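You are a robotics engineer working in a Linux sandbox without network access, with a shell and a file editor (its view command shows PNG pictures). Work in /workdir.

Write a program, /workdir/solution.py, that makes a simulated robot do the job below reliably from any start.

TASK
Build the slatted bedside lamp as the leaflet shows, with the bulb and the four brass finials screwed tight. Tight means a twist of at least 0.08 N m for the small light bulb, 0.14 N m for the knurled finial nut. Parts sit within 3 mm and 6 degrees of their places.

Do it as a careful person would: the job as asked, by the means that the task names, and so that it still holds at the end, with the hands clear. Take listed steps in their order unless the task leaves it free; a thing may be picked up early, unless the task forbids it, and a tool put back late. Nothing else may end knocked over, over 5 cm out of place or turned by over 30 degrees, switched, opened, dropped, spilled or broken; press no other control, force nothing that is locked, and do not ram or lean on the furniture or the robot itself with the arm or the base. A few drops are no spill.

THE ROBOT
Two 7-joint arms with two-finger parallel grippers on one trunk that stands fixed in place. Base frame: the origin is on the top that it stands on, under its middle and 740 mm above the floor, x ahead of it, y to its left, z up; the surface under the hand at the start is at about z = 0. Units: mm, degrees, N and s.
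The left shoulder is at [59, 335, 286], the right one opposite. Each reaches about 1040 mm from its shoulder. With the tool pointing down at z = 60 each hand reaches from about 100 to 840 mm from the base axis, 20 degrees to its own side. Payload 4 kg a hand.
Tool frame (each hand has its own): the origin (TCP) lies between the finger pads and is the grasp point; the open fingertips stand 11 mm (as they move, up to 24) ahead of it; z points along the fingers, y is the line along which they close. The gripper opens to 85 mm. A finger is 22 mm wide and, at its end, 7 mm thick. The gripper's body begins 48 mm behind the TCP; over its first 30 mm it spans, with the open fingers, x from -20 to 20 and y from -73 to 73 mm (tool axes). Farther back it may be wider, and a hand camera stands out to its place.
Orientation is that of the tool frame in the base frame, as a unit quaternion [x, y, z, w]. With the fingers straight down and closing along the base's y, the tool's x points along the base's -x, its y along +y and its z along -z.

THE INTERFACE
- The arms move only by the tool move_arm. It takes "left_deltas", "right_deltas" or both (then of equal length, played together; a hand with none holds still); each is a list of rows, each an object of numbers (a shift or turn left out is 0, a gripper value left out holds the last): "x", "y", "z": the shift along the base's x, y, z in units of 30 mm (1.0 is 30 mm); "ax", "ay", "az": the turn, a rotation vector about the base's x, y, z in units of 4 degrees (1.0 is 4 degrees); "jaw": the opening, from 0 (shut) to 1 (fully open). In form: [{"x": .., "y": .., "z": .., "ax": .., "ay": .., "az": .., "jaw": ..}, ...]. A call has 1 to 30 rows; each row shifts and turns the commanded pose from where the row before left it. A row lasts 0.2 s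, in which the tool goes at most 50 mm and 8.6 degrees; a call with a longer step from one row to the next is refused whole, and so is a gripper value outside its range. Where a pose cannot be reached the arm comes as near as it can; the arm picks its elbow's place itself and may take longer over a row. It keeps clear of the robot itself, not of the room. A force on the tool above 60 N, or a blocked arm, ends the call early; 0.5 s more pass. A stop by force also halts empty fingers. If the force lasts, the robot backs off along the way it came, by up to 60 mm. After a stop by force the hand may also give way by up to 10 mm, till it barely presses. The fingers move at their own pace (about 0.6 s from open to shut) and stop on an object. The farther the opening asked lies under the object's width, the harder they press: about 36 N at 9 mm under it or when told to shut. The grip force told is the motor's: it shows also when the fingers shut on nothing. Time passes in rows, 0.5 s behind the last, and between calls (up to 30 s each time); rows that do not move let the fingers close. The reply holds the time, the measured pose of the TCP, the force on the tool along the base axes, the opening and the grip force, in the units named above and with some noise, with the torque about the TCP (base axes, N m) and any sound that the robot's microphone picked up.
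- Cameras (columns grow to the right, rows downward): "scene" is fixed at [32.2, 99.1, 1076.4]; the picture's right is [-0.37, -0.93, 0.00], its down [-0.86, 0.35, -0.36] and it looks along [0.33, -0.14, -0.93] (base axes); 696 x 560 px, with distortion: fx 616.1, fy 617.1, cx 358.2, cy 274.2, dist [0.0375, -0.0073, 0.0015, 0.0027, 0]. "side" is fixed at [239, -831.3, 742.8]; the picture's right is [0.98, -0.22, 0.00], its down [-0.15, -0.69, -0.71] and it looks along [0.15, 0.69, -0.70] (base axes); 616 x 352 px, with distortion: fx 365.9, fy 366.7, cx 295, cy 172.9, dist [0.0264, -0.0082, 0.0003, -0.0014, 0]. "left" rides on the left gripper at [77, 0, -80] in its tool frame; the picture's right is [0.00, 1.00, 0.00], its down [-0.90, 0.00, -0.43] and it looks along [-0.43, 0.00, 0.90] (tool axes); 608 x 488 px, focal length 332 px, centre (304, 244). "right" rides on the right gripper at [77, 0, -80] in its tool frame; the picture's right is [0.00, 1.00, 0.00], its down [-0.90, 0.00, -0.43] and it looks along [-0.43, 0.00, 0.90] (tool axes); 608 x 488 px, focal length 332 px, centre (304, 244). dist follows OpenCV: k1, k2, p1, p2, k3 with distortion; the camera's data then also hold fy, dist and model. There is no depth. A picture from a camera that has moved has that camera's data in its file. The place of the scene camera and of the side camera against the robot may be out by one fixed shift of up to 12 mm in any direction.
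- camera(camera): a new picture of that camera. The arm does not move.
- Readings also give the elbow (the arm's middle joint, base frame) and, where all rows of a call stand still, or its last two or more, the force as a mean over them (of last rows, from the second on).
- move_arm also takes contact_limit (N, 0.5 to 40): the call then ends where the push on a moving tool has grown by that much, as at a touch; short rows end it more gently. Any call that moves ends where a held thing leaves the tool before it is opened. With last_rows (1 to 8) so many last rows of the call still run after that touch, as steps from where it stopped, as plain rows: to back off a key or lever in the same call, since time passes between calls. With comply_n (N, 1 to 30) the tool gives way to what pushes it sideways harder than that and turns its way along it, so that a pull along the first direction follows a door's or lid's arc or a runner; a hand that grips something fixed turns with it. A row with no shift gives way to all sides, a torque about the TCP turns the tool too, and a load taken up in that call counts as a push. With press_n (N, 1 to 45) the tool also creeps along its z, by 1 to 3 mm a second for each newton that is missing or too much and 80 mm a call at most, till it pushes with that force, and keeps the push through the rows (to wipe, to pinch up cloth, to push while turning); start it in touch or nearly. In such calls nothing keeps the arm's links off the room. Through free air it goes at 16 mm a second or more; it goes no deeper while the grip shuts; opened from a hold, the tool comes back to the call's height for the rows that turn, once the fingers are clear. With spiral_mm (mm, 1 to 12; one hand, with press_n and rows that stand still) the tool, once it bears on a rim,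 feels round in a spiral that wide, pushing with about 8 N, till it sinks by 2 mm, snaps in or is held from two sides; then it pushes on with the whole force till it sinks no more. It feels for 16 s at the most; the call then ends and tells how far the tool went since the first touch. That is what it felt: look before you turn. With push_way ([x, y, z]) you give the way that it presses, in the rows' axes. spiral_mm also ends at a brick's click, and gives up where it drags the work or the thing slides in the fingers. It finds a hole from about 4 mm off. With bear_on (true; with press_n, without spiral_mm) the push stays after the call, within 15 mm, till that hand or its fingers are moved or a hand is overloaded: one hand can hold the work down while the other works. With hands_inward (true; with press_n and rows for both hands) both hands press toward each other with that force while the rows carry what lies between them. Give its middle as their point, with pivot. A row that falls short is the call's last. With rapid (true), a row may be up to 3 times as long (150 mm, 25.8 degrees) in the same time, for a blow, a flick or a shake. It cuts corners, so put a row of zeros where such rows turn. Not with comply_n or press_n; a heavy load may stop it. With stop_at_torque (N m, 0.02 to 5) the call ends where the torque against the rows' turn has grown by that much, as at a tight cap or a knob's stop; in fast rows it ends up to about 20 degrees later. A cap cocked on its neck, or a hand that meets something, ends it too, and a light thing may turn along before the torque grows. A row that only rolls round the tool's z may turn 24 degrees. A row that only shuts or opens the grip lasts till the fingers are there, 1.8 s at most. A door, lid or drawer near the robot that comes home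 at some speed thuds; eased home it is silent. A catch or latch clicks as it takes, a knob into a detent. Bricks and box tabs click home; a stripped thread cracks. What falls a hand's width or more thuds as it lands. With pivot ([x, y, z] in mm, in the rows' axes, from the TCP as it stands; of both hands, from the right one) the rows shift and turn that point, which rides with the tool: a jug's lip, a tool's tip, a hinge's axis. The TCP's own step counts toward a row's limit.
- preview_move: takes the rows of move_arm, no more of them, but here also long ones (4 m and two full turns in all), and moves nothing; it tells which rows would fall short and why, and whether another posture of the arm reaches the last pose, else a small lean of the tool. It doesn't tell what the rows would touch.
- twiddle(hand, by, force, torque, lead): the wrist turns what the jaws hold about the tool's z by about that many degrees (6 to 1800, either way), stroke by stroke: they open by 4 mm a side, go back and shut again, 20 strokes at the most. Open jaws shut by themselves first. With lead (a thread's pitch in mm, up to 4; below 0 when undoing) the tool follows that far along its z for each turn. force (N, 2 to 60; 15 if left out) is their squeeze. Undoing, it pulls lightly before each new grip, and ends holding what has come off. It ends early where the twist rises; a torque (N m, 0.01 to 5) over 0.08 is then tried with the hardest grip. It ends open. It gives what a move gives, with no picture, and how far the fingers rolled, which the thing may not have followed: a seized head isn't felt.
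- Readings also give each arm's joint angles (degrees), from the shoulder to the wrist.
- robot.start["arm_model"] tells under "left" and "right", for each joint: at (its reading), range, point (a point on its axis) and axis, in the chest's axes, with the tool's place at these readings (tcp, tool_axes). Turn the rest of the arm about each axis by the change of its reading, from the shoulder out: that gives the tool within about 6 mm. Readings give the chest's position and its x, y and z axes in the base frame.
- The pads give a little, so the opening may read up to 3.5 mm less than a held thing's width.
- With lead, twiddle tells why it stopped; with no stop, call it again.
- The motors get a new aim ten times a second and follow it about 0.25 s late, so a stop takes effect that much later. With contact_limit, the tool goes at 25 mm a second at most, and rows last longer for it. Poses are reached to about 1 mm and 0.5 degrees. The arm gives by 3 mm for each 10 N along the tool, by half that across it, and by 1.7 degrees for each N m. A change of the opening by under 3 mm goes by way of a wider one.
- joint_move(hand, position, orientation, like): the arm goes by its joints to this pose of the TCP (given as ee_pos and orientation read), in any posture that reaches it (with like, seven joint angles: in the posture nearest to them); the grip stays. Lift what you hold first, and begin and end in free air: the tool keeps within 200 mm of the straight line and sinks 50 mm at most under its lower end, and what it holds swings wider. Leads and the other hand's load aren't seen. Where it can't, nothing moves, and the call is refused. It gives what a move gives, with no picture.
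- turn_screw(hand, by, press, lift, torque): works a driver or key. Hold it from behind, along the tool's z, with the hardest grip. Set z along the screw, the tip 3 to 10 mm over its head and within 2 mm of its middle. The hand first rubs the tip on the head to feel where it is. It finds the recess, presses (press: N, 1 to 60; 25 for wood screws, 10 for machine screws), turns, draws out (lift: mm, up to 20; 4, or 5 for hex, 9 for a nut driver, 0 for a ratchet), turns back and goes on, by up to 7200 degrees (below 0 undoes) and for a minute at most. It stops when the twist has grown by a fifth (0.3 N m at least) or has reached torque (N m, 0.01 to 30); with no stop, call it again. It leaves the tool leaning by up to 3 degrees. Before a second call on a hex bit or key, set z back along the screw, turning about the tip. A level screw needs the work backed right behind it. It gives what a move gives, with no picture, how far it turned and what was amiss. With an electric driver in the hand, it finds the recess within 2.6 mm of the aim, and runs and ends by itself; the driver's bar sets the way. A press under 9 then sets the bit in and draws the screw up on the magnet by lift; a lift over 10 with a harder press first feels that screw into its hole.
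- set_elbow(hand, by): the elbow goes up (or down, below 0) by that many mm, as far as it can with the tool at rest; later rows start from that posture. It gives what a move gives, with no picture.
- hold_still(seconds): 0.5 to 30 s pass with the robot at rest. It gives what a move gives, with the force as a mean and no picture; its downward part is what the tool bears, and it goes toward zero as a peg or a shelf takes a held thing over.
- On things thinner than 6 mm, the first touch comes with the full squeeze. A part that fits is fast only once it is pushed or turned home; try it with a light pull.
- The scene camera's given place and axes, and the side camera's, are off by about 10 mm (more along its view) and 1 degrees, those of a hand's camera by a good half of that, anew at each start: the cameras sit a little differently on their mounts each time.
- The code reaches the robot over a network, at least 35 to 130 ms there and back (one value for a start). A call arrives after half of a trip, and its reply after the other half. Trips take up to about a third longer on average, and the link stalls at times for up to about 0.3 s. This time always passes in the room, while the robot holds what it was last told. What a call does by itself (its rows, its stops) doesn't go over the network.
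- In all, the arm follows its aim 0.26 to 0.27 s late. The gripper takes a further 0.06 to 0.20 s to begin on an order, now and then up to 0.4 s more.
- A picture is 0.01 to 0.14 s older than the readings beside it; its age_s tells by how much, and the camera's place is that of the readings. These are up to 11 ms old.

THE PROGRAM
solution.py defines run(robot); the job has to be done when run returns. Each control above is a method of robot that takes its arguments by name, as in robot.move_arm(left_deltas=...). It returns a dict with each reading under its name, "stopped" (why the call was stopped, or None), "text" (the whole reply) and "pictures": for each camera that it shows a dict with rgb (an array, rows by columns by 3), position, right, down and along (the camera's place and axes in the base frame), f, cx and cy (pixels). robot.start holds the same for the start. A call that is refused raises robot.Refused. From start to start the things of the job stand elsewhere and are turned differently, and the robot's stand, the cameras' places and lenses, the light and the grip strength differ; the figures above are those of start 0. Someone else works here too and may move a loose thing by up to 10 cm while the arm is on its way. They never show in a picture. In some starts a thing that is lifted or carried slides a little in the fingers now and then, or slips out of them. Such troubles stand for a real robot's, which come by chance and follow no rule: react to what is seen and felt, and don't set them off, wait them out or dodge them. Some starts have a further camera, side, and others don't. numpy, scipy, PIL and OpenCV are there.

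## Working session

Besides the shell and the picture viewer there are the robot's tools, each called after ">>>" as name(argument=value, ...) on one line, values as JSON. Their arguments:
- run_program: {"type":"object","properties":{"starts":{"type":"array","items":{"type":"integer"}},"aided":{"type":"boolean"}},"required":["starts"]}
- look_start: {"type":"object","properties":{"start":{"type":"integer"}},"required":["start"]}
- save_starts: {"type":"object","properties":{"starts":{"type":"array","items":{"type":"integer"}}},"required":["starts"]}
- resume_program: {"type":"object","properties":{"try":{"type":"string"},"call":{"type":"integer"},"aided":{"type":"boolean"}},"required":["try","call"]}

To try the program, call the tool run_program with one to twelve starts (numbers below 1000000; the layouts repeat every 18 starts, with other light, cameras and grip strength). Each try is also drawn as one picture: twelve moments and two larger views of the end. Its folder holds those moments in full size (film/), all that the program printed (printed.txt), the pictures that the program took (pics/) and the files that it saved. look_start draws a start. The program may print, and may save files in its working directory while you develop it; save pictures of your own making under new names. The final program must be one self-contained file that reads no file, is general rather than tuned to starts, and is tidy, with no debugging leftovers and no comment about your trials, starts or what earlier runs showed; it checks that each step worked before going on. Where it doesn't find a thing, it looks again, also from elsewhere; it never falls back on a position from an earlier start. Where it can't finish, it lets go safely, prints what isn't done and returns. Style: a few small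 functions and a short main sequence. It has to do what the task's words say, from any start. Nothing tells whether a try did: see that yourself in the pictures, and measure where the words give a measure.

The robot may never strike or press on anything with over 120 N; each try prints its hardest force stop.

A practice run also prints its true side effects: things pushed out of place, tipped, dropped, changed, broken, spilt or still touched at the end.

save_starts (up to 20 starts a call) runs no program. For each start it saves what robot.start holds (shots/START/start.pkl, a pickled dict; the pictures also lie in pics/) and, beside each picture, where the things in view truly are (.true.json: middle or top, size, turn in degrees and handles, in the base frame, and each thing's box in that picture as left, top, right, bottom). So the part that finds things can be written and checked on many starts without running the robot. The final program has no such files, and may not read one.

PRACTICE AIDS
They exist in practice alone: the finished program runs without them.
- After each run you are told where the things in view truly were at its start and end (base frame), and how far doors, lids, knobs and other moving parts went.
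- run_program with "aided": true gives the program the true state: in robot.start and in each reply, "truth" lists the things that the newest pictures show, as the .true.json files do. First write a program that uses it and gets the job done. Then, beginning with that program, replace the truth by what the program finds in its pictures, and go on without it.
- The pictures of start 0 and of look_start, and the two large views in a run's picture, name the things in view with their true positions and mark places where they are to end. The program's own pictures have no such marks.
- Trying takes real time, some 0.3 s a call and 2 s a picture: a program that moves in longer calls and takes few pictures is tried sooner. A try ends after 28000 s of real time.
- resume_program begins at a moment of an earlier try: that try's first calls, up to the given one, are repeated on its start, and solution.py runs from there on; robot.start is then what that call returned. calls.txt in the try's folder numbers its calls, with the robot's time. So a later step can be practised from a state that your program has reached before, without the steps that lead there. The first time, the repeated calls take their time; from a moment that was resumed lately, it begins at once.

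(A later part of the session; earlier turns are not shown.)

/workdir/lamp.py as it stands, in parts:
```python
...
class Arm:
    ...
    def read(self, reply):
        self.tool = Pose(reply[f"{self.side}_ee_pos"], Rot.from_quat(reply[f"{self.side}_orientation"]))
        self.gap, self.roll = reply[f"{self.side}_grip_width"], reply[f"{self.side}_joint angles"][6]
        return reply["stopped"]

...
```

View /workdir/v/a.png

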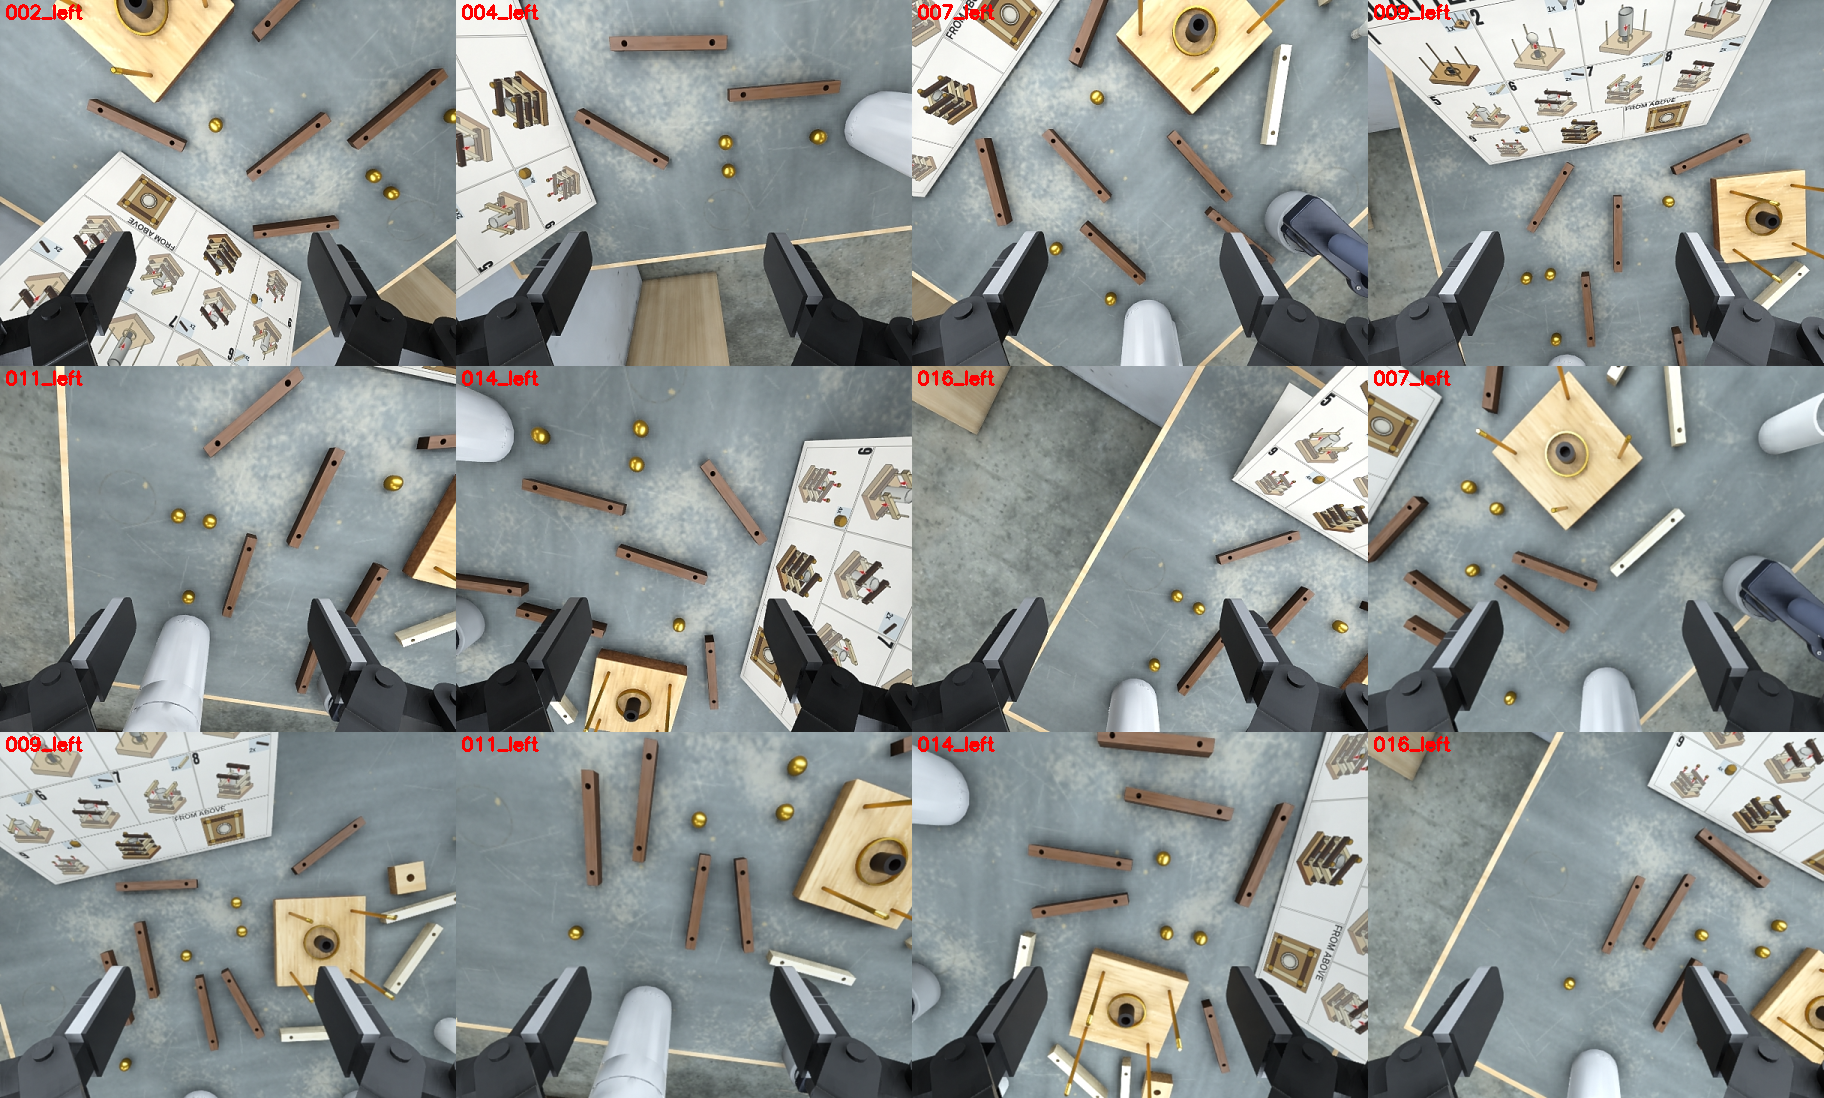

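```bash
cd /workdir && wc -l lamp.py && sed -n 1,330p lamp.py
```

```text
751 lamp.py
"""Builds the slatted bedside lamp.  Units: mm, degrees, N."""
import itertools
from dataclasses import dataclass

import cv2
import numpy as np
from scipy.optimize import least_squares
from scipy.spatial.transform import Rotation as Rot


class Trouble(Exception):
    """A step did not go as it should."""


def log(*a):
    pass

# ---------------------------------------------------------------- geometry

def wrap(angle, period=360):
    return (angle + period / 2) % period - period / 2


def norm(v):
    return np.linalg.norm(v, axis=-1)


def bearing(v):
    return np.degrees(np.arctan2(v[1], v[0]))


def spin(yaw):
    return Rot.from_euler("z", yaw, degrees=True)


def down(yaw, pitch=0):
    """The tool pointing down; a negative pitch raises its camera's side."""
    return spin(yaw) * Rot.from_euler("y", 180 - pitch, degrees=True)


class Pose:
    """A rigid motion: call it on points, chain it with *."""

    def __init__(self, pos=(0, 0, 0), rot=Rot.identity()):
        self.pos, self.rot = np.array(pos, float), rot

    def __call__(self, points):
        return self.rot.apply(np.array(points, float)) + self.pos

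    def __mul__(self, other):
        return Pose(self(other.pos), self.rot * other.rot)

    def inv(self):
        return Pose(-self.rot.inv().apply(self.pos), self.rot.inv())

    def at(self, z):
        return Pose([*self.pos[:2], z], self.rot)

    @property
    def yaw(self):
        return bearing(self.rot.apply([0, 1, 0])) - 90


def twist(v):
    return Pose(v[:3], Rot.from_rotvec(v[3:], degrees=True))


# ---------------------------------------------------------------- the things, as convex solids

def box(x, y, z0, z1):
    return np.array(list(itertools.product((-x, x), (-y, y), (z0, z1))), float)


def turned(*profile):
    """A solid of revolution from (radius, height) pairs."""
    angles = np.linspace(0, 2 * np.pi, 32, endpoint=False)
    return np.array([(r * np.cos(a), r * np.sin(a), z) for r, z in profile for a in angles])


def dome(radius, z, height, start=0):
    return [(radius * np.cos(a), z + height * np.sin(a)) for a in np.radians(np.arange(start, 90, 10))]


BASE_TOP, SLAT_HEIGHT, ROD_TOP = 30, 22, 150.3
RODS = np.array([[56, 56, 0], [-56, 56, 0], [-56, -56, 0], [56, -56, 0]], float)
SHAPES = {
    "walnut": [box(75, 8, 0, 21.5)],
    "maple": [box(75, 8, 0, 21.5)],
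    "nut": [turned((9, 0), (10.8, 2.7), (10.8, 12.5), *dome(10.6, 12, 10))],
    "bulb": [turned(*dome(22.5, 55.5, 22.5, -80)), turned((4, 0), (7, 4), (7, 20))],
    "sleeve": [turned((29, 0), (29, 104))],
    "block": [box(25, 25, 0, 24)],
    "base": [box(82, 82, 28.6, 28.6)] + [turned((3, 30), (3, 149.3), (2.1, ROD_TOP)) + rod for rod in RODS],
    "leaflet": [box(80 - 5 * i, 210, 0, 17.5 * (i + 1)) + [80 + 5 * i, 0, 0] for i in range(15)],
    "robot": [box(60, 50, 0, 900) + [10, 0, 0]] + [turned((50, 0), (50, 900)) + [60, y, 0] for y in (-330, 330)],
}
SLATS = ("walnut", "maple")


@dataclass(frozen=True)
class Grip:
    height: float   # of the pads' contact above the part's foot
    ahead: float    # of that contact before the TCP
    width: float
    opening: float
    squeeze: float  # the opening asked for while holding


GRIPS = {
    "walnut": Grip(14, 16, 16, 30, 0),
    "maple": Grip(14, 16, 16, 30, 0),
    "nut": Grip(10, 17.5, 22, 36, 0),
    "bulb": Grip(55.5, -3, 45, 62, 39),
    "sleeve": Grip(88, 12, 58, 76, 50),
}


@dataclass(eq=False)
class Thing:
    kind: str
    pose: Pose
    quality: float = 0

    def solids(self):
        return [self.pose(solid) for solid in SHAPES[self.kind]]


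def hand_points(gap):
    """Points that fill the gripper, its camera and the wrist, in the tool's frame."""
    h = gap / 2
    boxes = [(-11, 11, h, h + 8, 8, 24), (-11, 11, h, h + 14, -13, 8), (-14, 14, h, h + 31, -30, -13),
             (-20, 20, h, h + 40, -50, -30), (-20, 20, 0, 62 + h / 4, -90, -50), (-36, 36, 0, 30, -130, -55),
             (40, 108, 0, 26, -110, -70), (-47, 85, 0, 47, -190, -140), (-47, 47, 0, 47, -320, -190)]
    points = np.vstack([list(itertools.product(*(np.linspace(a, b, 2 + int((b - a) / (5 - limits[5] / 10 if limits[5] < -60 else 6))) for a, b in np.reshape(limits, (3, 2)))))
                        for limits in boxes])
    return np.vstack([points, points * [1, -1, 1]])


# ---------------------------------------------------------------- seeing

class View:
    """A hand camera's picture; mount is the error of the camera's given place."""

    def __init__(self, picture, mount):
        axes = np.column_stack([picture[key] for key in ("right", "down", "along")])
        self.given = Pose(picture["position"], Rot.from_matrix(axes))
        self.camera = self.given * twist(mount)
        self.centre, self.f = np.array([picture["cx"], picture["cy"]]), picture["f"]
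        self.rgb = cv2.GaussianBlur(picture["rgb"].astype(np.float32), (0, 0), 0.7)

    def project(self, points):
        q = self.camera.inv()(points)
        return q[:, :2] / np.maximum(q[:, 2:], 1) * self.f + self.centre

    def hit(self, pixels, z):
        """Where the rays of some pixels meet the level z."""
        pixels = np.reshape(pixels, (-1, 2))
        rays = self.camera.rot.apply(np.c_[(pixels - self.centre) / self.f, np.ones(len(pixels))])
        return self.camera.pos + rays * (z - self.camera.pos[2]) / np.minimum(rays[:, 2:], -1e-3)

    def shows(self, pixels, last_row=483):
        return ((pixels > 4) & (pixels < [2 * self.centre[0] - 5, last_row])).all(-1)


def sample(image, pixels):
    pixels = pixels.reshape(-1, *pixels.shape[-2:]).astype(np.float32)
    return cv2.remap(image, pixels, None, cv2.INTER_CUBIC, borderMode=cv2.BORDER_REPLICATE)


def colours(view):
    """Masks of the materials, judged against the grey table."""
    log = np.log(view.rgb + 8)
    image = np.dstack([log[..., 1], log[..., 0] - log[..., 1], log[..., 1] - log[..., 2]])
    pixels = image[:280:3, ::3].reshape(-1, 3)
    grey = pixels[(pixels[:, 0] > 4.3) & (norm(pixels[:, 1:] - [-0.05, 0]) < 0.15)]
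    light, red, yellow = np.moveaxis(image - np.median(grey if len(grey) else pixels, 0), 2, 0)
    return {"brass": yellow > 0.5, "white": (light > 0.22) & (yellow < 0.13),
            "oak": (light > 0.1) & (yellow > 0.13) & (red > 0.05),
            "brown": (red > 0.17) & (light < 0.05) & (yellow < 0.45)}


def holes(view):
    """The middles of the dark spots that are about as big as a slat's hole."""
    grey = view.rgb.mean(2)
    size = int(14 * view.f / (view.camera.pos[2] - SLAT_HEIGHT)) | 1
    disc = cv2.getStructuringElement(cv2.MORPH_ELLIPSE, (size, size))
    dark = 1 - grey / (5 + cv2.morphologyEx(grey, cv2.MORPH_CLOSE, disc))
    _, labels, stats, middles = cv2.connectedComponentsWithStats((dark > 0.3).astype(np.uint8))
    found = []
    for i, (x, y, w, h, area) in enumerate(stats):
        if area > max(5, 0.55 * w * h) and max(w, h) < min(size, 2.5 * min(w, h)) and min(x, y) > 1 and view.shows(middles[i]):
            window = np.s_[y - 1:y + h + 1, x - 1:x + w + 1]
            m = cv2.moments(np.clip(dark[window] - 0.15, 0, 0.4) * cv2.dilate(np.uint8(labels[window] == i), None))
            found.append((x - 1 + m["m10"] / m["m00"], y - 1 + m["m01"] / m["m00"]))
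    return np.reshape(found, (-1, 2))


def hole_pairs(view, slack):
    """Pairs of holes, 112 mm apart, with a plain narrow strip between them."""
    pixels = holes(view)
    points = view.hit(pixels, 21.5)
    for i, j in itertools.combinations(range(len(points)), 2):
        if abs(norm(points[i] - points[j]) - 112) < slack:
            line = np.linspace(points[i], points[j], 24)[3:-3]
            aside = np.cross(points[i] - points[j], [0, 0, 0.2])
            top, *sides = (np.log(sample(view.rgb, view.project(line + k * aside))[0].clip(0) + 10) for k in (0, 1, -1))
            if np.percentile(norm(top - np.median(top, 0)), 80) < 0.2 < min(np.median(norm(top - s)) for s in sides):
                yield pixels[[i, j]]


def calibrate(views):
    """The mount error with which the views of one camera agree on the slats' holes."""
    seen = [(view, pair) for view in views for pair in hole_pairs(view, 8)]

    def places(mount):
        for view in views:
            view.camera = view.given * twist(mount)
        return np.reshape([view.hit(pair, 21.5)[:, :2] for view, pair in seen], (-1, 2))

    def errors(mount, i, j):
        p = places(mount)
        return np.r_[(p[i] - p[j]).ravel(), norm(p[::2] - p[1::2]) - 112, mount / [50, 50, 50, 5, 5, 5]]

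    mount = np.zeros(6)
    for gate in (30, 12, 3):
        ends = places(mount)
        middles = np.repeat(ends[::2] + ends[1::2], 2, axis=0) / 2
        same = np.triu(np.maximum(norm(ends[:, None] - ends), norm(middles[:, None] - middles)) < gate, 1)
        mount = least_squares(errors, mount, loss="cauchy", f_scale=gate / 6, args=np.nonzero(same)).x
    log("mount", mount, same.sum(), np.median(np.abs(errors(mount, *np.nonzero(same)))))
    places(mount)
    return mount


def outline(view, solids, hiding=()):
    """Points along the visible silhouettes of some solids, with their normals in the picture."""
    everything = [*solids, *hiding]
    hulls = [solid[cv2.convexHull(np.float32(view.project(solid)), returnPoints=False).ravel()] for solid in everything]
    polygons = [np.float32(view.project(hull)) for hull in hulls]
    points, normals = [], []
    for hull, polygon in zip(hulls[:len(solids)], polygons):
        sides = np.roll(polygon, -1, 0) - polygon
        ends = np.r_[0, np.cumsum(norm(sides))]
        at = np.linspace(0, ends[-1], int(np.clip(ends[-1] / 4, 60, 400)), endpoint=False)
        side = sides[np.searchsorted(ends[:-1], at, "right") - 1]
        line = np.column_stack([np.interp(at, ends, np.r_[c, c[0]]) for c in hull.T])
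        pixels = view.project(line)
        keep = view.shows(pixels)
        for solid, other in zip(everything, polygons):
            if other is not polygon:
                for i in np.nonzero(keep & (line[:, 2] < solid[:, 2].max() - 1))[0]:
                    keep[i] = cv2.pointPolygonTest(other, tuple(pixels[i]), True) < -2
        points.append(line[keep])
        normals.append(side[keep, ::-1] * [1, -1] / norm(side[keep])[:, None])
    return np.vstack(points), np.vstack(normals)


def fit(view, solids, pose, reaches=(6, 3, 2), free=(0, 1, 5), hiding=()):
    """Moves solids along their free axes (x, y, z, then turns) onto the picture's edges.

    Gives the new pose and the share of the outline that lies on an edge."""
    for reach in reaches:
        points, normals = outline(view, [pose(s) for s in solids], [pose(s) for s in hiding])
        if len(points) < 20:
            return pose, 0
        pixels, offsets = view.project(points), np.arange(-reach - 1, reach + 1.1, 0.25)
        profile = sample(view.rgb, pixels[:, None] + offsets[:, None] * normals[:, None])
        contrast = norm(profile[:, 8:] - profile[:, :-8])
        best = contrast.argmax(1)
        edge = (contrast.max(1) > 15) & (best > 0) & (best < contrast.shape[1] - 1)
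        local, normals, axes = pose.inv()(points[edge]), normals[edge], np.eye(6)[list(free)]
        found = pixels[edge] + offsets[best[edge] + 4, None] * normals

        def misses(v):
            return ((view.project((pose * twist(v @ axes))(local)) - found) * normals).sum(1)

        change = least_squares(lambda v: np.r_[misses(v), v / 10], np.zeros(len(free)),
                               loss="cauchy", f_scale=reach / 4, ftol=1e-3).x
        score = (np.abs(misses(change)) < 1).sum() / len(points)
        pose = pose * twist(change @ axes)
    return pose, score


def patches(view, mask, z, least, most):
    """Poses of the mask's patches whose area on the level z is in a range."""
    mask = cv2.morphologyEx(np.uint8(mask), cv2.MORPH_OPEN, np.ones((3, 3)))
    for contour in cv2.findContours(mask, cv2.RETR_EXTERNAL, cv2.CHAIN_APPROX_SIMPLE)[0]:
        shape = np.float32(view.hit(contour, z)[:, :2])
        if least < cv2.contourArea(cv2.convexHull(shape)) < most:
            middle, _, yaw = cv2.minAreaRect(shape)
            yield Pose([*middle, 0], spin(yaw))


def share(view, mask, solid):
    """How much of a solid's silhouette the mask fills."""
    inside = cv2.fillConvexPoly(np.zeros(mask.shape, np.uint8), cv2.convexHull(np.int32(view.project(solid))), 1)
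    return mask[inside > 0].sum() / max(1, inside.sum())


def detect(view):
    """The things on the table in a view: kind, pose and how well the model fits."""
    masks = colours(view)
    for pair in hole_pairs(view, 2):
        a, b = view.hit(pair, 21.5)
        pose = Pose((a + b) / 2, spin(bearing(b - a))).at(0)
        for kind, colour in (("walnut", "brown"), ("maple", "white")):
            if share(view, masks[colour], pose(box(50, 6, 21.5, 21.5))) > 0.6:
                yield kind, pose, fit(view, SHAPES[kind], pose, (2,))[1]
    for kind, colour, *size in (("nut", "brass", 11, 200, 900), ("bulb", "white", 52, 700, 3000),
                                ("sleeve", "white", 60, 1200, 14000), ("block", "oak", 24, 1200, 4500),
                                ("base", "oak", 30, 12000, 45000)):
        for guess in patches(view, masks[colour], *size):
            pose, score = fit(view, SHAPES[kind], guess, (3, 2) if kind == "nut" else (14, 8, 4, 2))
            if share(view, masks[colour], pose(SHAPES[kind][0])) > 0.25:
                yield kind, pose, score


CELL = 3
GRID = np.stack(np.meshgrid(np.arange(-150, 850, CELL), np.arange(-900, 750, CELL), [0], indexing="ij"), -1)[:, :, 0]


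def find_leaflet(views):
    """The leaflet is the wide white area behind a straight foot."""
    white, seen = np.zeros((2, *GRID.shape[:2]), np.float32)
    for view in views:
        pixels = view.project(GRID.reshape(-1, 3)).reshape(*white.shape, 2)
        white += view.shows(pixels, 280) * sample(np.float32(colours(view)["white"]), pixels)
        seen += view.shows(pixels, 280)
    window, best = np.mgrid[-40:41, -80:81, :1].reshape(3, -1).T * CELL, (0, Pose([800, 0, 0]))
    for yaw in np.arange(-20, 21, 2):
```

```bash
cd /workdir && sed -n 330,800p lamp.py
```

```text
    for yaw in np.arange(-20, 21, 2):
        x, y, _ = spin(-yaw).apply(window).T
        kernel = np.where((x > 0) & (abs(y) < 205), 1.0, -1.0) * (x > -20) * (x < 50) * (abs(y) < 225)
        score = cv2.filter2D(white / (seen + 0.1), -1, kernel.reshape(81, 161))
        if score.max() > best[0]:
            best = score.max(), Pose(GRID.reshape(-1, 3)[score.argmax()], spin(yaw))
    return Thing("leaflet", best[1])


def along_grain(view, pose):
    """The base's pose with its x axis along the grain of the wood."""
    top = np.mgrid[-70:70:1.0, -70:70:1.0, 30:31].reshape(3, -1).T
    wood = sample(view.rgb[..., 2].copy(), view.project(pose(top)).reshape(140, 140, 2))
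    along, across = (np.abs(np.diff(wood, axis=axis)).clip(0, 6).mean() for axis in (0, 1))
    log("grain", along, across)
    return pose if along < across else pose * Pose(rot=spin(90))


class Clearance:
    """Tells how far points are, sideways, from whatever stands as high as they are."""

    def __init__(self, solids):
        height = np.zeros(GRID.shape[:2], np.float32)
        for solid in sorted(solids, key=lambda s: s[:, 2].max()):
            cells = np.int32(np.round((solid - GRID[0, 0])[:, 1::-1] / CELL))
            cv2.fillConvexPoly(height, cv2.convexHull(cells), solid[:, 2].max())
        self.layers = np.array([cv2.distanceTransform(np.uint8(height <= z), cv2.DIST_L2, 3) for z in range(0, 280, 6)])

    def __call__(self, points):
        cells = np.c_[(points[:, 2] - 3) // 6, np.round((points - GRID[0, 0])[:, :2] / CELL)]
        cells = np.clip(cells, 0, np.array(self.layers.shape) - 1).astype(int)
        return CELL * self.layers[tuple(cells.T)].min()


# ---------------------------------------------------------------- moving

CRUISE = 290  # the height at which the hands pass over everything
UPPER_ARM, FOREARM, HAND = 420.8, 314.4, 309.5


class Arm:
    def __init__(self, robot, side):
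        self.robot, self.side, self.mount = robot, side, np.zeros(6)
        self.sign = 1 if side == "left" else -1
        self.shoulder = np.add(robot.start["chest position"], [59, 335 * self.sign, 0])
        self.part = self.held = None  # the thing in the hand and its pose in the tool's frame
        self.read(robot.start)

    def read(self, reply):
        self.tool = Pose(reply[f"{self.side}_ee_pos"], Rot.from_quat(reply[f"{self.side}_orientation"]))
        self.gap, self.roll = reply[f"{self.side}_grip_width"], reply[f"{self.side}_joint angles"][6]
        return reply["stopped"]

    def look(self):
        return View(self.robot.camera(camera=self.side)["pictures"][self.side], self.mount)

    def posture(self, tool):
        """The wrist's distance from the shoulder and its bend and roll, with the elbow up."""
        wrist, (_, y, z) = tool([0, 0, -HAND]) - self.shoulder, tool.rot.as_matrix().T
        span = norm(wrist)
        slope = np.arcsin(wrist[2] / span) - np.arccos(np.clip((FOREARM ** 2 + span ** 2 - UPPER_ARM ** 2) / (2 * FOREARM * span), -1, 1))
        forearm = spin(bearing(wrist)).apply([np.cos(slope), 0, np.sin(slope)])
        hinge = np.cross(forearm, z)
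        return span, np.degrees(np.arccos(forearm @ z)), wrap(180 + self.sign * bearing([hinge @ y, np.cross(hinge, y) @ z]))

    def reaches(self, tool):
        """Whether the tool can get to a pose from the cruising height above it."""
        postures = (self.posture(tool.at(z)) for z in (tool.pos[2], tool.pos[2] + 60, CRUISE))
        return all(255 < span < 725 and bend < 112 and abs(roll) < 160 for span, bend, roll in postures)

    def play(self, steps, gap=None, **options):
        """Runs steps of (mm, degrees); a stop is a Trouble unless a touch was looked for."""
        rows = [dict(zip(("x", "y", "z", "ax", "ay", "az"), map(float, np.divide(s, [30, 30, 30, 4, 4, 4])))) for s in steps]
        if gap is not None:
            rows[0]["jaw"] = gap / 85
        for i in range(0, len(rows), 30):
            stop = self.read(self.robot.move_arm(**{f"{self.side}_deltas": rows[i:i + 30]}, **options))
            if stop and (not options or "left the tool" in stop):
                raise Trouble(stop)
            if stop:
                return stop

    def follow(self, path, **options):
        return self.play([np.r_[b.pos - a.pos, (b.rot * a.rot.inv()).as_rotvec(degrees=True)]
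                          for a, b in zip(path, path[1:])], **options)

    def move(self, goal, step=45, **options):
        """Goes straight to a pose."""
        change = np.r_[goal.pos - self.tool.pos, (goal.rot * self.tool.rot.inv()).as_rotvec(degrees=True)]
        count = int(max(norm(change[:3]) / step, norm(change[3:]) / 8)) + 1
        return self.play([change / count] * count, **options)

    def rise(self, z, step=45, **options):
        return self.move(self.tool.at(z), step, **options)

    def grip(self, gap):
        self.play([np.zeros(6)], gap)

    def travel(self, goal, gap=None):
        """Goes to a pose over everything, turning the way that the wrist's range allows."""
        if self.tool.pos[2] < CRUISE - 40:
            self.rise(CRUISE)
        start, above = self.tool, goal.at(max(goal.pos[2], CRUISE))
        a, b = start.pos - self.shoulder, above.pos - self.shoulder
        swing = bearing(b) - bearing(a)
        turn = swing + self.sign * (self.roll - self.posture(above)[2])
        turn += wrap(goal.yaw - start.yaw - turn)
        tilt, b = (spin(-turn) * goal.rot * start.rot.inv()).as_rotvec(), spin(-swing).apply(b)
        length = np.hypot(norm(b - a), np.radians(swing) * max(norm(a), norm(b)))
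        count = int(max(length / 45, (abs(turn) + np.degrees(norm(tilt))) / 8)) + 1
        self.follow([Pose(self.shoulder + spin(swing * f).apply(a + (b - a) * f), spin(turn * f) * Rot.from_rotvec(tilt * f) * start.rot)
                     for f in np.linspace(0, 1, count + 1)], gap=gap)
        if norm(self.tool.pos - above.pos) > 20:
            raise Trouble("the arm fell short")
        if goal.pos[2] < CRUISE:
            self.move(goal)

    def park(self):
        home = Pose([280, 600 * self.sign, 330], down(180 * self.sign))
        if norm(self.tool.pos - home.pos) > 30:
            self.travel(home)

    def foot(self):
        """The height of the held part's foot."""
        return (self.tool * self.held).pos[2]

    def lower(self, z, step=2):
        """Lowers the held part's foot to a height, or till it touches."""
        self.rise(self.tool.pos[2] + z - self.foot(), step, contact_limit=3)
        log("  lower", round(z, 1), round(self.foot(), 1))
        return self.foot()

    def release(self, gap):
        self.grip(gap)
        self.part = self.held = None


# ---------------------------------------------------------------- the table

SURVEY = [(400, 90, 310, 40, -5), (350, 280, 300, 80, 0), (270, 110, 330, 130, -15), (460, 200, 380, 170, -20),
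          (320, 300, 290, 190, -5), (370, 250, 300, 280, -10), (330, 450, 360, 210, -15)]


class Table:
    """What is known of the loose things and of the lamp."""

    def __init__(self, robot):
        self.arms = [Arm(robot, side) for side in ("left", "right")]
        self.things, self.fixed, self.lamp, self.built = [], [Thing("robot", Pose())], None, []

    def use(self, arm):
        """Gets the other arm out of the way."""
        self.arms[arm is self.arms[0]].park()

    def survey(self):
        views = []
        for arm in self.arms:
            own = []
            for x, y, z, yaw, pitch in SURVEY:
                arm.travel(Pose([x, y * arm.sign, z], down(yaw * arm.sign, pitch)), gap=85)
                own.append(arm.look())
            arm.park()
            if not arm.mount.any():
                arm.mount = calibrate(own)
            views += own
        self.things, self.fixed[1:] = [], [find_leaflet(views)]
        if self.lamp is None:
            view, pose, score = max(((view, pose, score * view.shows(view.project(pose(SHAPES["base"][0])), 300).mean() - view.camera.pos[2] / 2000) for view in views for kind, pose, score in detect(view) if kind == "base"), key=lambda found: found[2])
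            self.lamp = along_grain(view, pose)
        for view in views:
            self.note(view)
        log("survey", self.lamp.pos, self.lamp.yaw, self.fixed[1].pose.pos, self.fixed[1].pose.yaw, " ".join(f"{t.kind[0]}{t.pose.pos[:2].round()}" for t in self.things))

    def note(self, view):
        """Takes in what a view shows; gives the things seen in it."""
        seen = []
        for kind, pose, score in detect(view):
            x, y, _ = self.fixed[1].pose.inv()(pose.pos)
            on_leaflet, on_lamp = x > 0 and abs(y) < 210, abs(self.lamp.inv()(pose.pos)).max() < 85
            if score > 0.7 and kind != "base" and pose.pos[0] < 720 and not on_leaflet and not on_lamp:
                thing = next((t for t in self.things if t.kind == kind and norm(t.pose.pos - pose.pos) < 15), None)
                if thing is None:
                    self.things.append(thing := Thing(kind, pose))
                quality = score / norm(view.camera.pos - pose.pos)
                if quality > min(thing.quality, 1 / 300):
                    thing.pose, thing.quality = pose, quality
                seen.append(thing)
        return seen

    def lamp_solids(self):
        return [solid for part in self.built for solid in part.solids()]

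    def clearance(self, without=None):
        return Clearance([s for thing in self.things + self.fixed if thing is not without for s in thing.solids()]
                         + [self.lamp(s) for s in SHAPES["base"] + self.lamp_solids()])

    def measure_lamp(self, view):
        solids = SHAPES["base"] + self.lamp_solids()
        pose, score = fit(view, solids, self.lamp, (8, 4, 2))
        fine, s2 = fit(view, SHAPES["base"], pose, (2, 2), hiding=self.lamp_solids())
        log("  lamp", pose.pos[:2], round(pose.yaw, 2), round(score, 2), fine.pos[:2], round(fine.yaw, 2), round(s2, 2))
        if score < 0.45:
            raise Trouble("the lamp is not where it was")
        self.lamp = fine


# ---------------------------------------------------------------- picking up and putting down

def yaws(kind):
    """The turns that leave a part as it is."""
    return [Pose(rot=spin(yaw)) for yaw in range(0, 360, 180 if kind in SLATS else 15)]


def grasp(kind, offset=0, pitch=0):
    """The tool's pose in a part's frame."""
    grip = GRIPS[kind]
    return Pose([offset, 0, grip.height + 9 * abs(np.sin(np.radians(pitch)))], down(0, pitch)) * Pose([0, 0, -grip.ahead])


def hover(tool):
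    """The pose from which a grasp is approached."""
    return Pose(tool([0, 0, -50]) + [0, 0, 50], tool.rot)


def lamp_view(table, yaw):
    return Pose(table.lamp.pos + spin(yaw).apply([25, 0, 265]), down(yaw))


def ways_to_place(table, arm, kind, seat):
    """The poses of a seat, in the lamp's frame, at which an arm can work; the easiest first."""
    def tool(way):
        return (table.lamp * way * grasp(kind)).at(max(123, (way * grasp(kind)).pos[2]))
    ways = [seat * turn for turn in yaws(kind)]
    ways = [w for w in ways if arm.reaches(tool(w)) and arm.reaches(lamp_view(table, tool(w).yaw))]
    return sorted(ways, key=lambda w: abs(arm.posture(tool(w))[2] - arm.roll))


def plan_pick(table, kind, placers):
    """The safest way to take up a part; direct tells if it can go straight to the lamp."""
    points = hand_points(GRIPS[kind].opening)
    for thing in sorted((t for t in table.things if t.kind == kind), key=lambda t: norm(t.pose.pos - table.lamp.pos)):
        room, options = table.clearance(thing), []
        for arm, turn, offset, pitch in itertools.product(table.arms, yaws(kind), (0, -25, 25) if kind in SLATS else (0,), (0, -15, 15, -30, 30, -40, -50)):
            tool = thing.pose * turn * grasp(kind, offset, pitch)
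            if arm.reaches(tool) and arm.reaches(hover(tool)):
                filled = np.vstack([tool(points), hover(tool)(points)])
                margin, direct = room(filled), pitch == 0 and arm in placers
                if margin >= 3 and filled[:, 2].min() > 2:
                    cost = (60 * (not direct) + abs(pitch) + abs(offset) / 4 + 2000 / min(margin, 25) ** 2
                            + abs(arm.posture(tool)[2]) / 50 + norm(tool.pos - arm.shoulder) / 100)
                    options.append((cost, arm, tool, direct, (offset, pitch, margin)))
        if options:
            _, arm, tool, direct, info = min(options, key=lambda option: option[0])
            log("plan", kind, arm.side, thing.pose.pos[:2].round(), round(tool.yaw), direct, info)
            return thing, arm, tool, direct
    raise Trouble(f"no {kind} is in reach")


def pick(table, arm, thing, tool):
    """Takes up a part, after a close look; gives False if it has been moved."""
    grip, planned = GRIPS[thing.kind], thing.pose
    table.use(arm)
    arm.travel(hover(tool), gap=grip.opening)
    if thing not in table.note(arm.look()):
        log("  not seen")
        table.things.remove(thing)
        return False
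    turn = wrap(thing.pose.yaw - planned.yaw, 180) if thing.kind in SLATS else 0
    log("  seen", thing.pose.pos - planned.pos, round(turn, 2))
    if norm(thing.pose.pos - planned.pos) > 5 or abs(turn) > 4:
        return False
    tool = Pose(thing.pose.pos, spin(turn)) * Pose(-planned.pos) * tool
    for height in (45, 28):
        arm.move(tool * Pose([0, 0, -height]))
    if arm.move(tool, 5, contact_limit=8) or norm(arm.tool.pos - tool.pos) > 4:
        raise Trouble(f"the fingers did not get round the {thing.kind}")
    arm.grip(grip.squeeze)
    table.things.remove(thing)
    if abs(arm.gap - grip.width + 1) > 3.5:
        raise Trouble(f"the fingers missed the {thing.kind}")
    centred = arm.tool.inv()(thing.pose.pos) * [1, 0, 1]
    start = Pose(arm.tool(centred), spin(arm.tool.yaw)).at(0)
    view = arm.look()
    pose, score = fit(view, SHAPES[thing.kind], start, (4, 2, 2), (0, 1, 5) if thing.kind in SLATS else (0, 1))
    arm.part, arm.held = thing, arm.tool.inv() * pose
    p3, s3 = fit(view, SHAPES[thing.kind], pose, (6, 3, 2), (0, 2, 4)); d = pose.inv() * p3
    log("  held", arm.gap, centred, arm.held.pos, round(wrap(pose.yaw - start.yaw), 2), round(score, 2), "free", d.pos, d.rot.as_rotvec(degrees=True)[1].round(2), round(s3, 2))
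    arm.move(hover(arm.tool), 20)
    return True


def set_aside(table, arm, takers):
    """Puts the held part on a free spot that one of the takers can pick it from."""
    kind, room = arm.part.kind, table.clearance()
    points = np.vstack([arm.held.inv()(hand_points(GRIPS[kind].opening)), np.mgrid[-75:76:10, -8:9:8, :1].reshape(3, -1).T if kind in SLATS else SHAPES[kind][0]])
    spots = [Pose([x, y, 0], spin(yaw)) for x in range(150, 560, 30) for y in range(-450, 331, 30) for yaw in range(0, 360, 45)
             if room(np.array([[x, y, 0]])) > 35]
    spots.sort(key=lambda s: norm(s.pos - arm.tool.pos) / 20 + abs(arm.posture(s * arm.held.inv())[2]) / 30 - 2 * min(room(s(points)), 30))
    spot = next((s for s in spots if arm.reaches(s * arm.held.inv())
                 and any(t.reaches(s * grasp(kind)) and norm(s.pos - t.shoulder) > 410 for t in takers)), None)
    if spot is None:
        raise Trouble("no free spot on the table")
    log("  aside", spot.pos, spot.yaw, room(spot(points)))
    arm.travel(spot.at(15) * arm.held.inv())
    arm.lower(-3, 1.5)
    table.things.append(Thing(kind, (arm.tool * arm.held).at(0)))
    arm.release(GRIPS[kind].opening)
    arm.move(hover(arm.tool), 20)


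def fetch(table, kind, seat):
    """Gives an arm that holds a part of this kind so that it can bring it to its seat."""
    placers = [arm for arm in table.arms if ways_to_place(table, arm, kind, seat)]
    for _ in range(6):
        thing, arm, tool, direct = plan_pick(table, kind, placers)
        if pick(table, arm, thing, tool):
            if direct:
                return arm
            set_aside(table, arm, placers)
    raise Trouble(f"could not take up a {kind}")


# ---------------------------------------------------------------- assembling

def line_up(table, arm, seat, entry):
    """Looks at the lamp and the held part, then brings the part just above its way in."""
    way = ways_to_place(table, arm, arm.part.kind, seat)[0]
    arm.travel(lamp_view(table, (table.lamp * way).yaw))
    view = arm.look()
    table.measure_lamp(view)
    pose = arm.tool * arm.held
    p3, s3 = fit(view, SHAPES[arm.part.kind], pose, (12, 6, 3, 2), (0, 2, 4)); d = pose.inv() * p3
    log("  carried", arm.gap, d.pos, d.rot.as_rotvec(degrees=True)[1].round(2), round(s3, 2))
    goal = table.lamp * way
    arm.move(goal.at(arm.foot()) * arm.held.inv())
    for height in (20, 11, 6, 2.5):
        arm.move(goal.at(entry + height) * arm.held.inv())
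    e = goal.inv() * arm.tool * arm.held
    log("  lined", e.pos[:2], e.rot.as_rotvec(degrees=True))
    return goal


def wiggle(arm, phase):
    """Shakes the held slat a little under a light push, so that the rods find its holes."""
    t = np.arange(11.0)[:, None]
    path = np.sin(t * [1.1, 0.7, 0, 0, 0, 1.7] + phase) * [1.3, 1.3, 0, 0, 0, 0.5] * ((t > 0) & (t < 10))
    arm.play(np.diff(path, axis=0), press_n=4)


def thread_slat(table, arm, seat):
    goal = line_up(table, arm, seat, ROD_TOP)
    floor = max(seat.pos[2], 123 - arm.tool.pos[2] + arm.foot())  # lower down, the hand would meet the sleeve
    for attempt in range(7):
        if (arm.foot() < 131 or arm.lower(130) < 131.5) and arm.lower(floor - 1.5, 4) < floor + 1.5:
            return arm.release(24)
        arm.move(goal.at(arm.foot()) * arm.held.inv())
        wiggle(arm, attempt)
    raise Trouble("the slat does not go down the rods")


def insert(table, arm, seat, entry, depth):
    """Brings a round part down to where it rests in or on its counterpart."""
    line_up(table, arm, seat, entry)
    if arm.lower(depth - 4) > depth + 2:
        arm.play([np.zeros(6)] * 3, press_n=5, spiral_mm=3)
        log("  spiral", arm.foot())
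    if abs(arm.foot() - depth) > 3:
        raise Trouble(f"the {arm.part.kind} does not go in")


def screw(arm, lead, torque):
    arm.play([np.zeros(6)] * 3, press_n=5)
    turned = 0
    for _ in range(3):
        reply = arm.robot.twiddle(hand=arm.side, by=1800, force=15, lead=lead, torque=torque)
        stop = arm.read(reply)
        log("  twiddle", stop, reply.get("fingers rolled"), round(arm.foot(), 1), arm.gap, reply.get("sound"))
        if stop:
            break
    else:
        raise Trouble("the thread does not get tight")


def mount(table, kind, seat):
    arm = fetch(table, kind, seat)
    if kind in SLATS:
        thread_slat(table, arm, seat)
    elif kind == "sleeve":
        insert(table, arm, seat, 36, 30)
        arm.release(68)
    else:
        insert(table, arm, seat, *{"bulb": (56, 47), "nut": (ROD_TOP, 146)}[kind])
        screw(arm, *{"bulb": (2.8, 0.12), "nut": (1, 0.19)}[kind])
        arm.release(GRIPS[kind].opening)
    arm.rise(265)
    arm.move(lamp_view(table, arm.tool.yaw))
    view = arm.look()
    others = table.lamp_solids()
    table.built.append(Thing(kind, seat))
    table.measure_lamp(view)
    pose = table.lamp * seat
    p, s = fit(view, SHAPES[kind], pose, (3, 2), hiding=[seat.inv()(o) for o in others])
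    log("  check", (pose.inv() * p).pos, round(s, 2))


def steps():
    """The parts in the leaflet's order, each with its seat in the lamp's frame."""
    yield "bulb", Pose([0, 0, 39])
    yield "sleeve", Pose([0, 0, BASE_TOP])
    for layer, side in itertools.product(range(5), (-56, 56)):
        yield SLATS[layer % 2], Pose(rot=spin(90 * layer)) * Pose([0, side, BASE_TOP + layer * SLAT_HEIGHT])
    for rod in RODS:
        yield "nut", Pose(rod).at(BASE_TOP + 5 * SLAT_HEIGHT)


def run(robot):
    table = Table(robot)
    table.survey()
    for kind, seat in steps():
        mount(table, kind, seat)
    for arm in table.arms:
        arm.park()
```

```bash
cd /workdir && cat t8.py && cat solution.py && cat truth.py && cat t1.py && ls && nproc
```

```text
import lamp, glob, pickle, time, sys
from lamp import *
from t1 import loadpic
np.set_printoptions(precision=2,suppress=True,linewidth=200)
lamp.log=print
class Fake:
    def __init__(s,d):
        s.start=pickle.load(open('shots/0/start.pkl','rb')); s.p={k:[loadpic(f) for f in sorted(glob.glob(f'{d}/pics/*{k}.png'))][1:] for k in('left','right')}
    def camera(s,camera): return {'pictures':{camera:s.p[camera].pop(0)}}
Arm.travel=lambda *a,**k:None
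for d in sorted(glob.glob('runs/011_*')):
    print(d); T=Table(Fake(d)); t0=time.time(); T.survey(); t1=time.time()
    lamp.log=lambda *a:(print('   ',*a) if not a[-2] or a[-1][2]<10 else None)
    for kind,seat in steps():
        pl=[a for a in T.arms if ways_to_place(T,a,kind,seat)]
        try: th=plan_pick(T,kind,pl)[0]; T.things.remove(th)
        except Trouble as e: print('   !!',e,len(T.built),[(t.kind,t.pose.pos[:2].round(),round(t.pose.yaw)) for t in T.things if t.kind==kind])
        T.built.append(Thing(kind,seat))
    lamp.log=lambda *a:print(*a) if a[0]!='survey' else print(*a[:-1],len(a[-1].split(']'))-1)
    print(round(t1-t0,1),round(time.time()-t1,1))
import sys; sys.path.insert(0,'/workdir')
from arm1 import *
VIEWS=[(400,90,310,40,-5),(350,280,300,80,0),(270,110,330,130,-15),(460,200,380,170,-20),(320,300,290,190,-5),(370,250,300,280,-10),(330,480,360,210,-20)]
def run(robot):
    arms=[Arm(robot,s) for s in('left','right')]
    for a in arms:
        for x,y,z,yaw,p in VIEWS:
            a.move([x,y*a.sign,z],down(yaw*a.sign,p)); a.snap()
import json,glob,numpy as np
def truth(s):
    out=[]
    for f in glob.glob(f'shots/{s%18}/pics/*.true.json'):
        for t in json.load(open(f))['things']:
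            if not any(t['name']==o['name'] and np.allclose(t['centre'],o['centre'],atol=2) for o in out): out.append(t)
    return out
if __name__=='__main__':
    S=np.array([[59,335],[59,-335]])
    for s in range(18):
        T=truth(s); b=[t for t in T if t['name']=='lamp base'][0]; c=np.array(b['centre'][:2]); a=np.radians(b['yaw']+45+90*np.arange(4))
        rods=c+79.2*np.c_[np.cos(a),np.sin(a)]
        D=np.linalg.norm(rods[:,None]-S,axis=2)
        bad=[]
        for t in T:
            d=np.linalg.norm(np.array(t['centre'][:2])-S,axis=1)
            if not ((d>250)&(d<715)).any(): bad.append((t['name'][:6],t['centre'][:2],d.round().tolist()))
        print(s,c,len(T),'L',D[:,0].min().round(),D[:,0].max().round(),'R',D[:,1].min().round(),D[:,1].max().round(),bad)
from vis import *
import glob,json,sys,time
np.set_printoptions(precision=2,suppress=True,linewidth=170)
def loadpic(f):
    p=json.load(open(f[:-4]+'.json')); p={k:np.array(v) if isinstance(v,list) else v for k,v in p.items()}; p['rgb']=cv2.imread(f)[:,:,::-1].copy(); return p
if __name__=='__main__':
  for d in sorted(glob.glob('runs/01[01]_*')):
    for side in('left','right'):
        V=[View(loadpic(f)) for f in sorted(glob.glob(f'{d}/pics/*{side}.png'))]
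        t=time.time(); print(d[5:],side[0],*calibrate(V),round(time.time()-t,1))
__pycache__
arm1.py
cal0.pkl
dev.py
exp0.py
fit0.py
lamp.py
lib0.py
lib1.py
mont.py
pics
runs
shots
solution.py
start0
t1.py
t2.py
t3.py
t4.py
t5.py
t6.py
t7.py
t8.py
truth.py
v
vis.py
2
```

```bash
cd /workdir && python - <<'E'
import re
s=open('lamp.py').read()
s=s.replace('if score > 0.7 and kind != "base" and','if score > (0.5 if kind == "nut" else 0.7) and kind != "base" and')
open('lamp.py','w').write(s)
E
cat > mk.py <<'E'
# builds solution.py from lamp.py; with "dev", log() writes to log.txt
import sys,re
s=open('/workdir/lamp.py').read()
if 'dev' in sys.argv:
    s=s.replace('''def log(*a):
    pass
''','''np.set_printoptions(precision=2, suppress=True, linewidth=200)
def log(*a):
    with open("log.txt", "a") as f:
        print(*[round(float(x), 2) if isinstance(x, (float, np.floating)) else x for x in a], file=f)
''')
open('/workdir/solution.py','w').write(s)
E
python mk.py dev && python -c "import solution"
```

```text
(no output)
```

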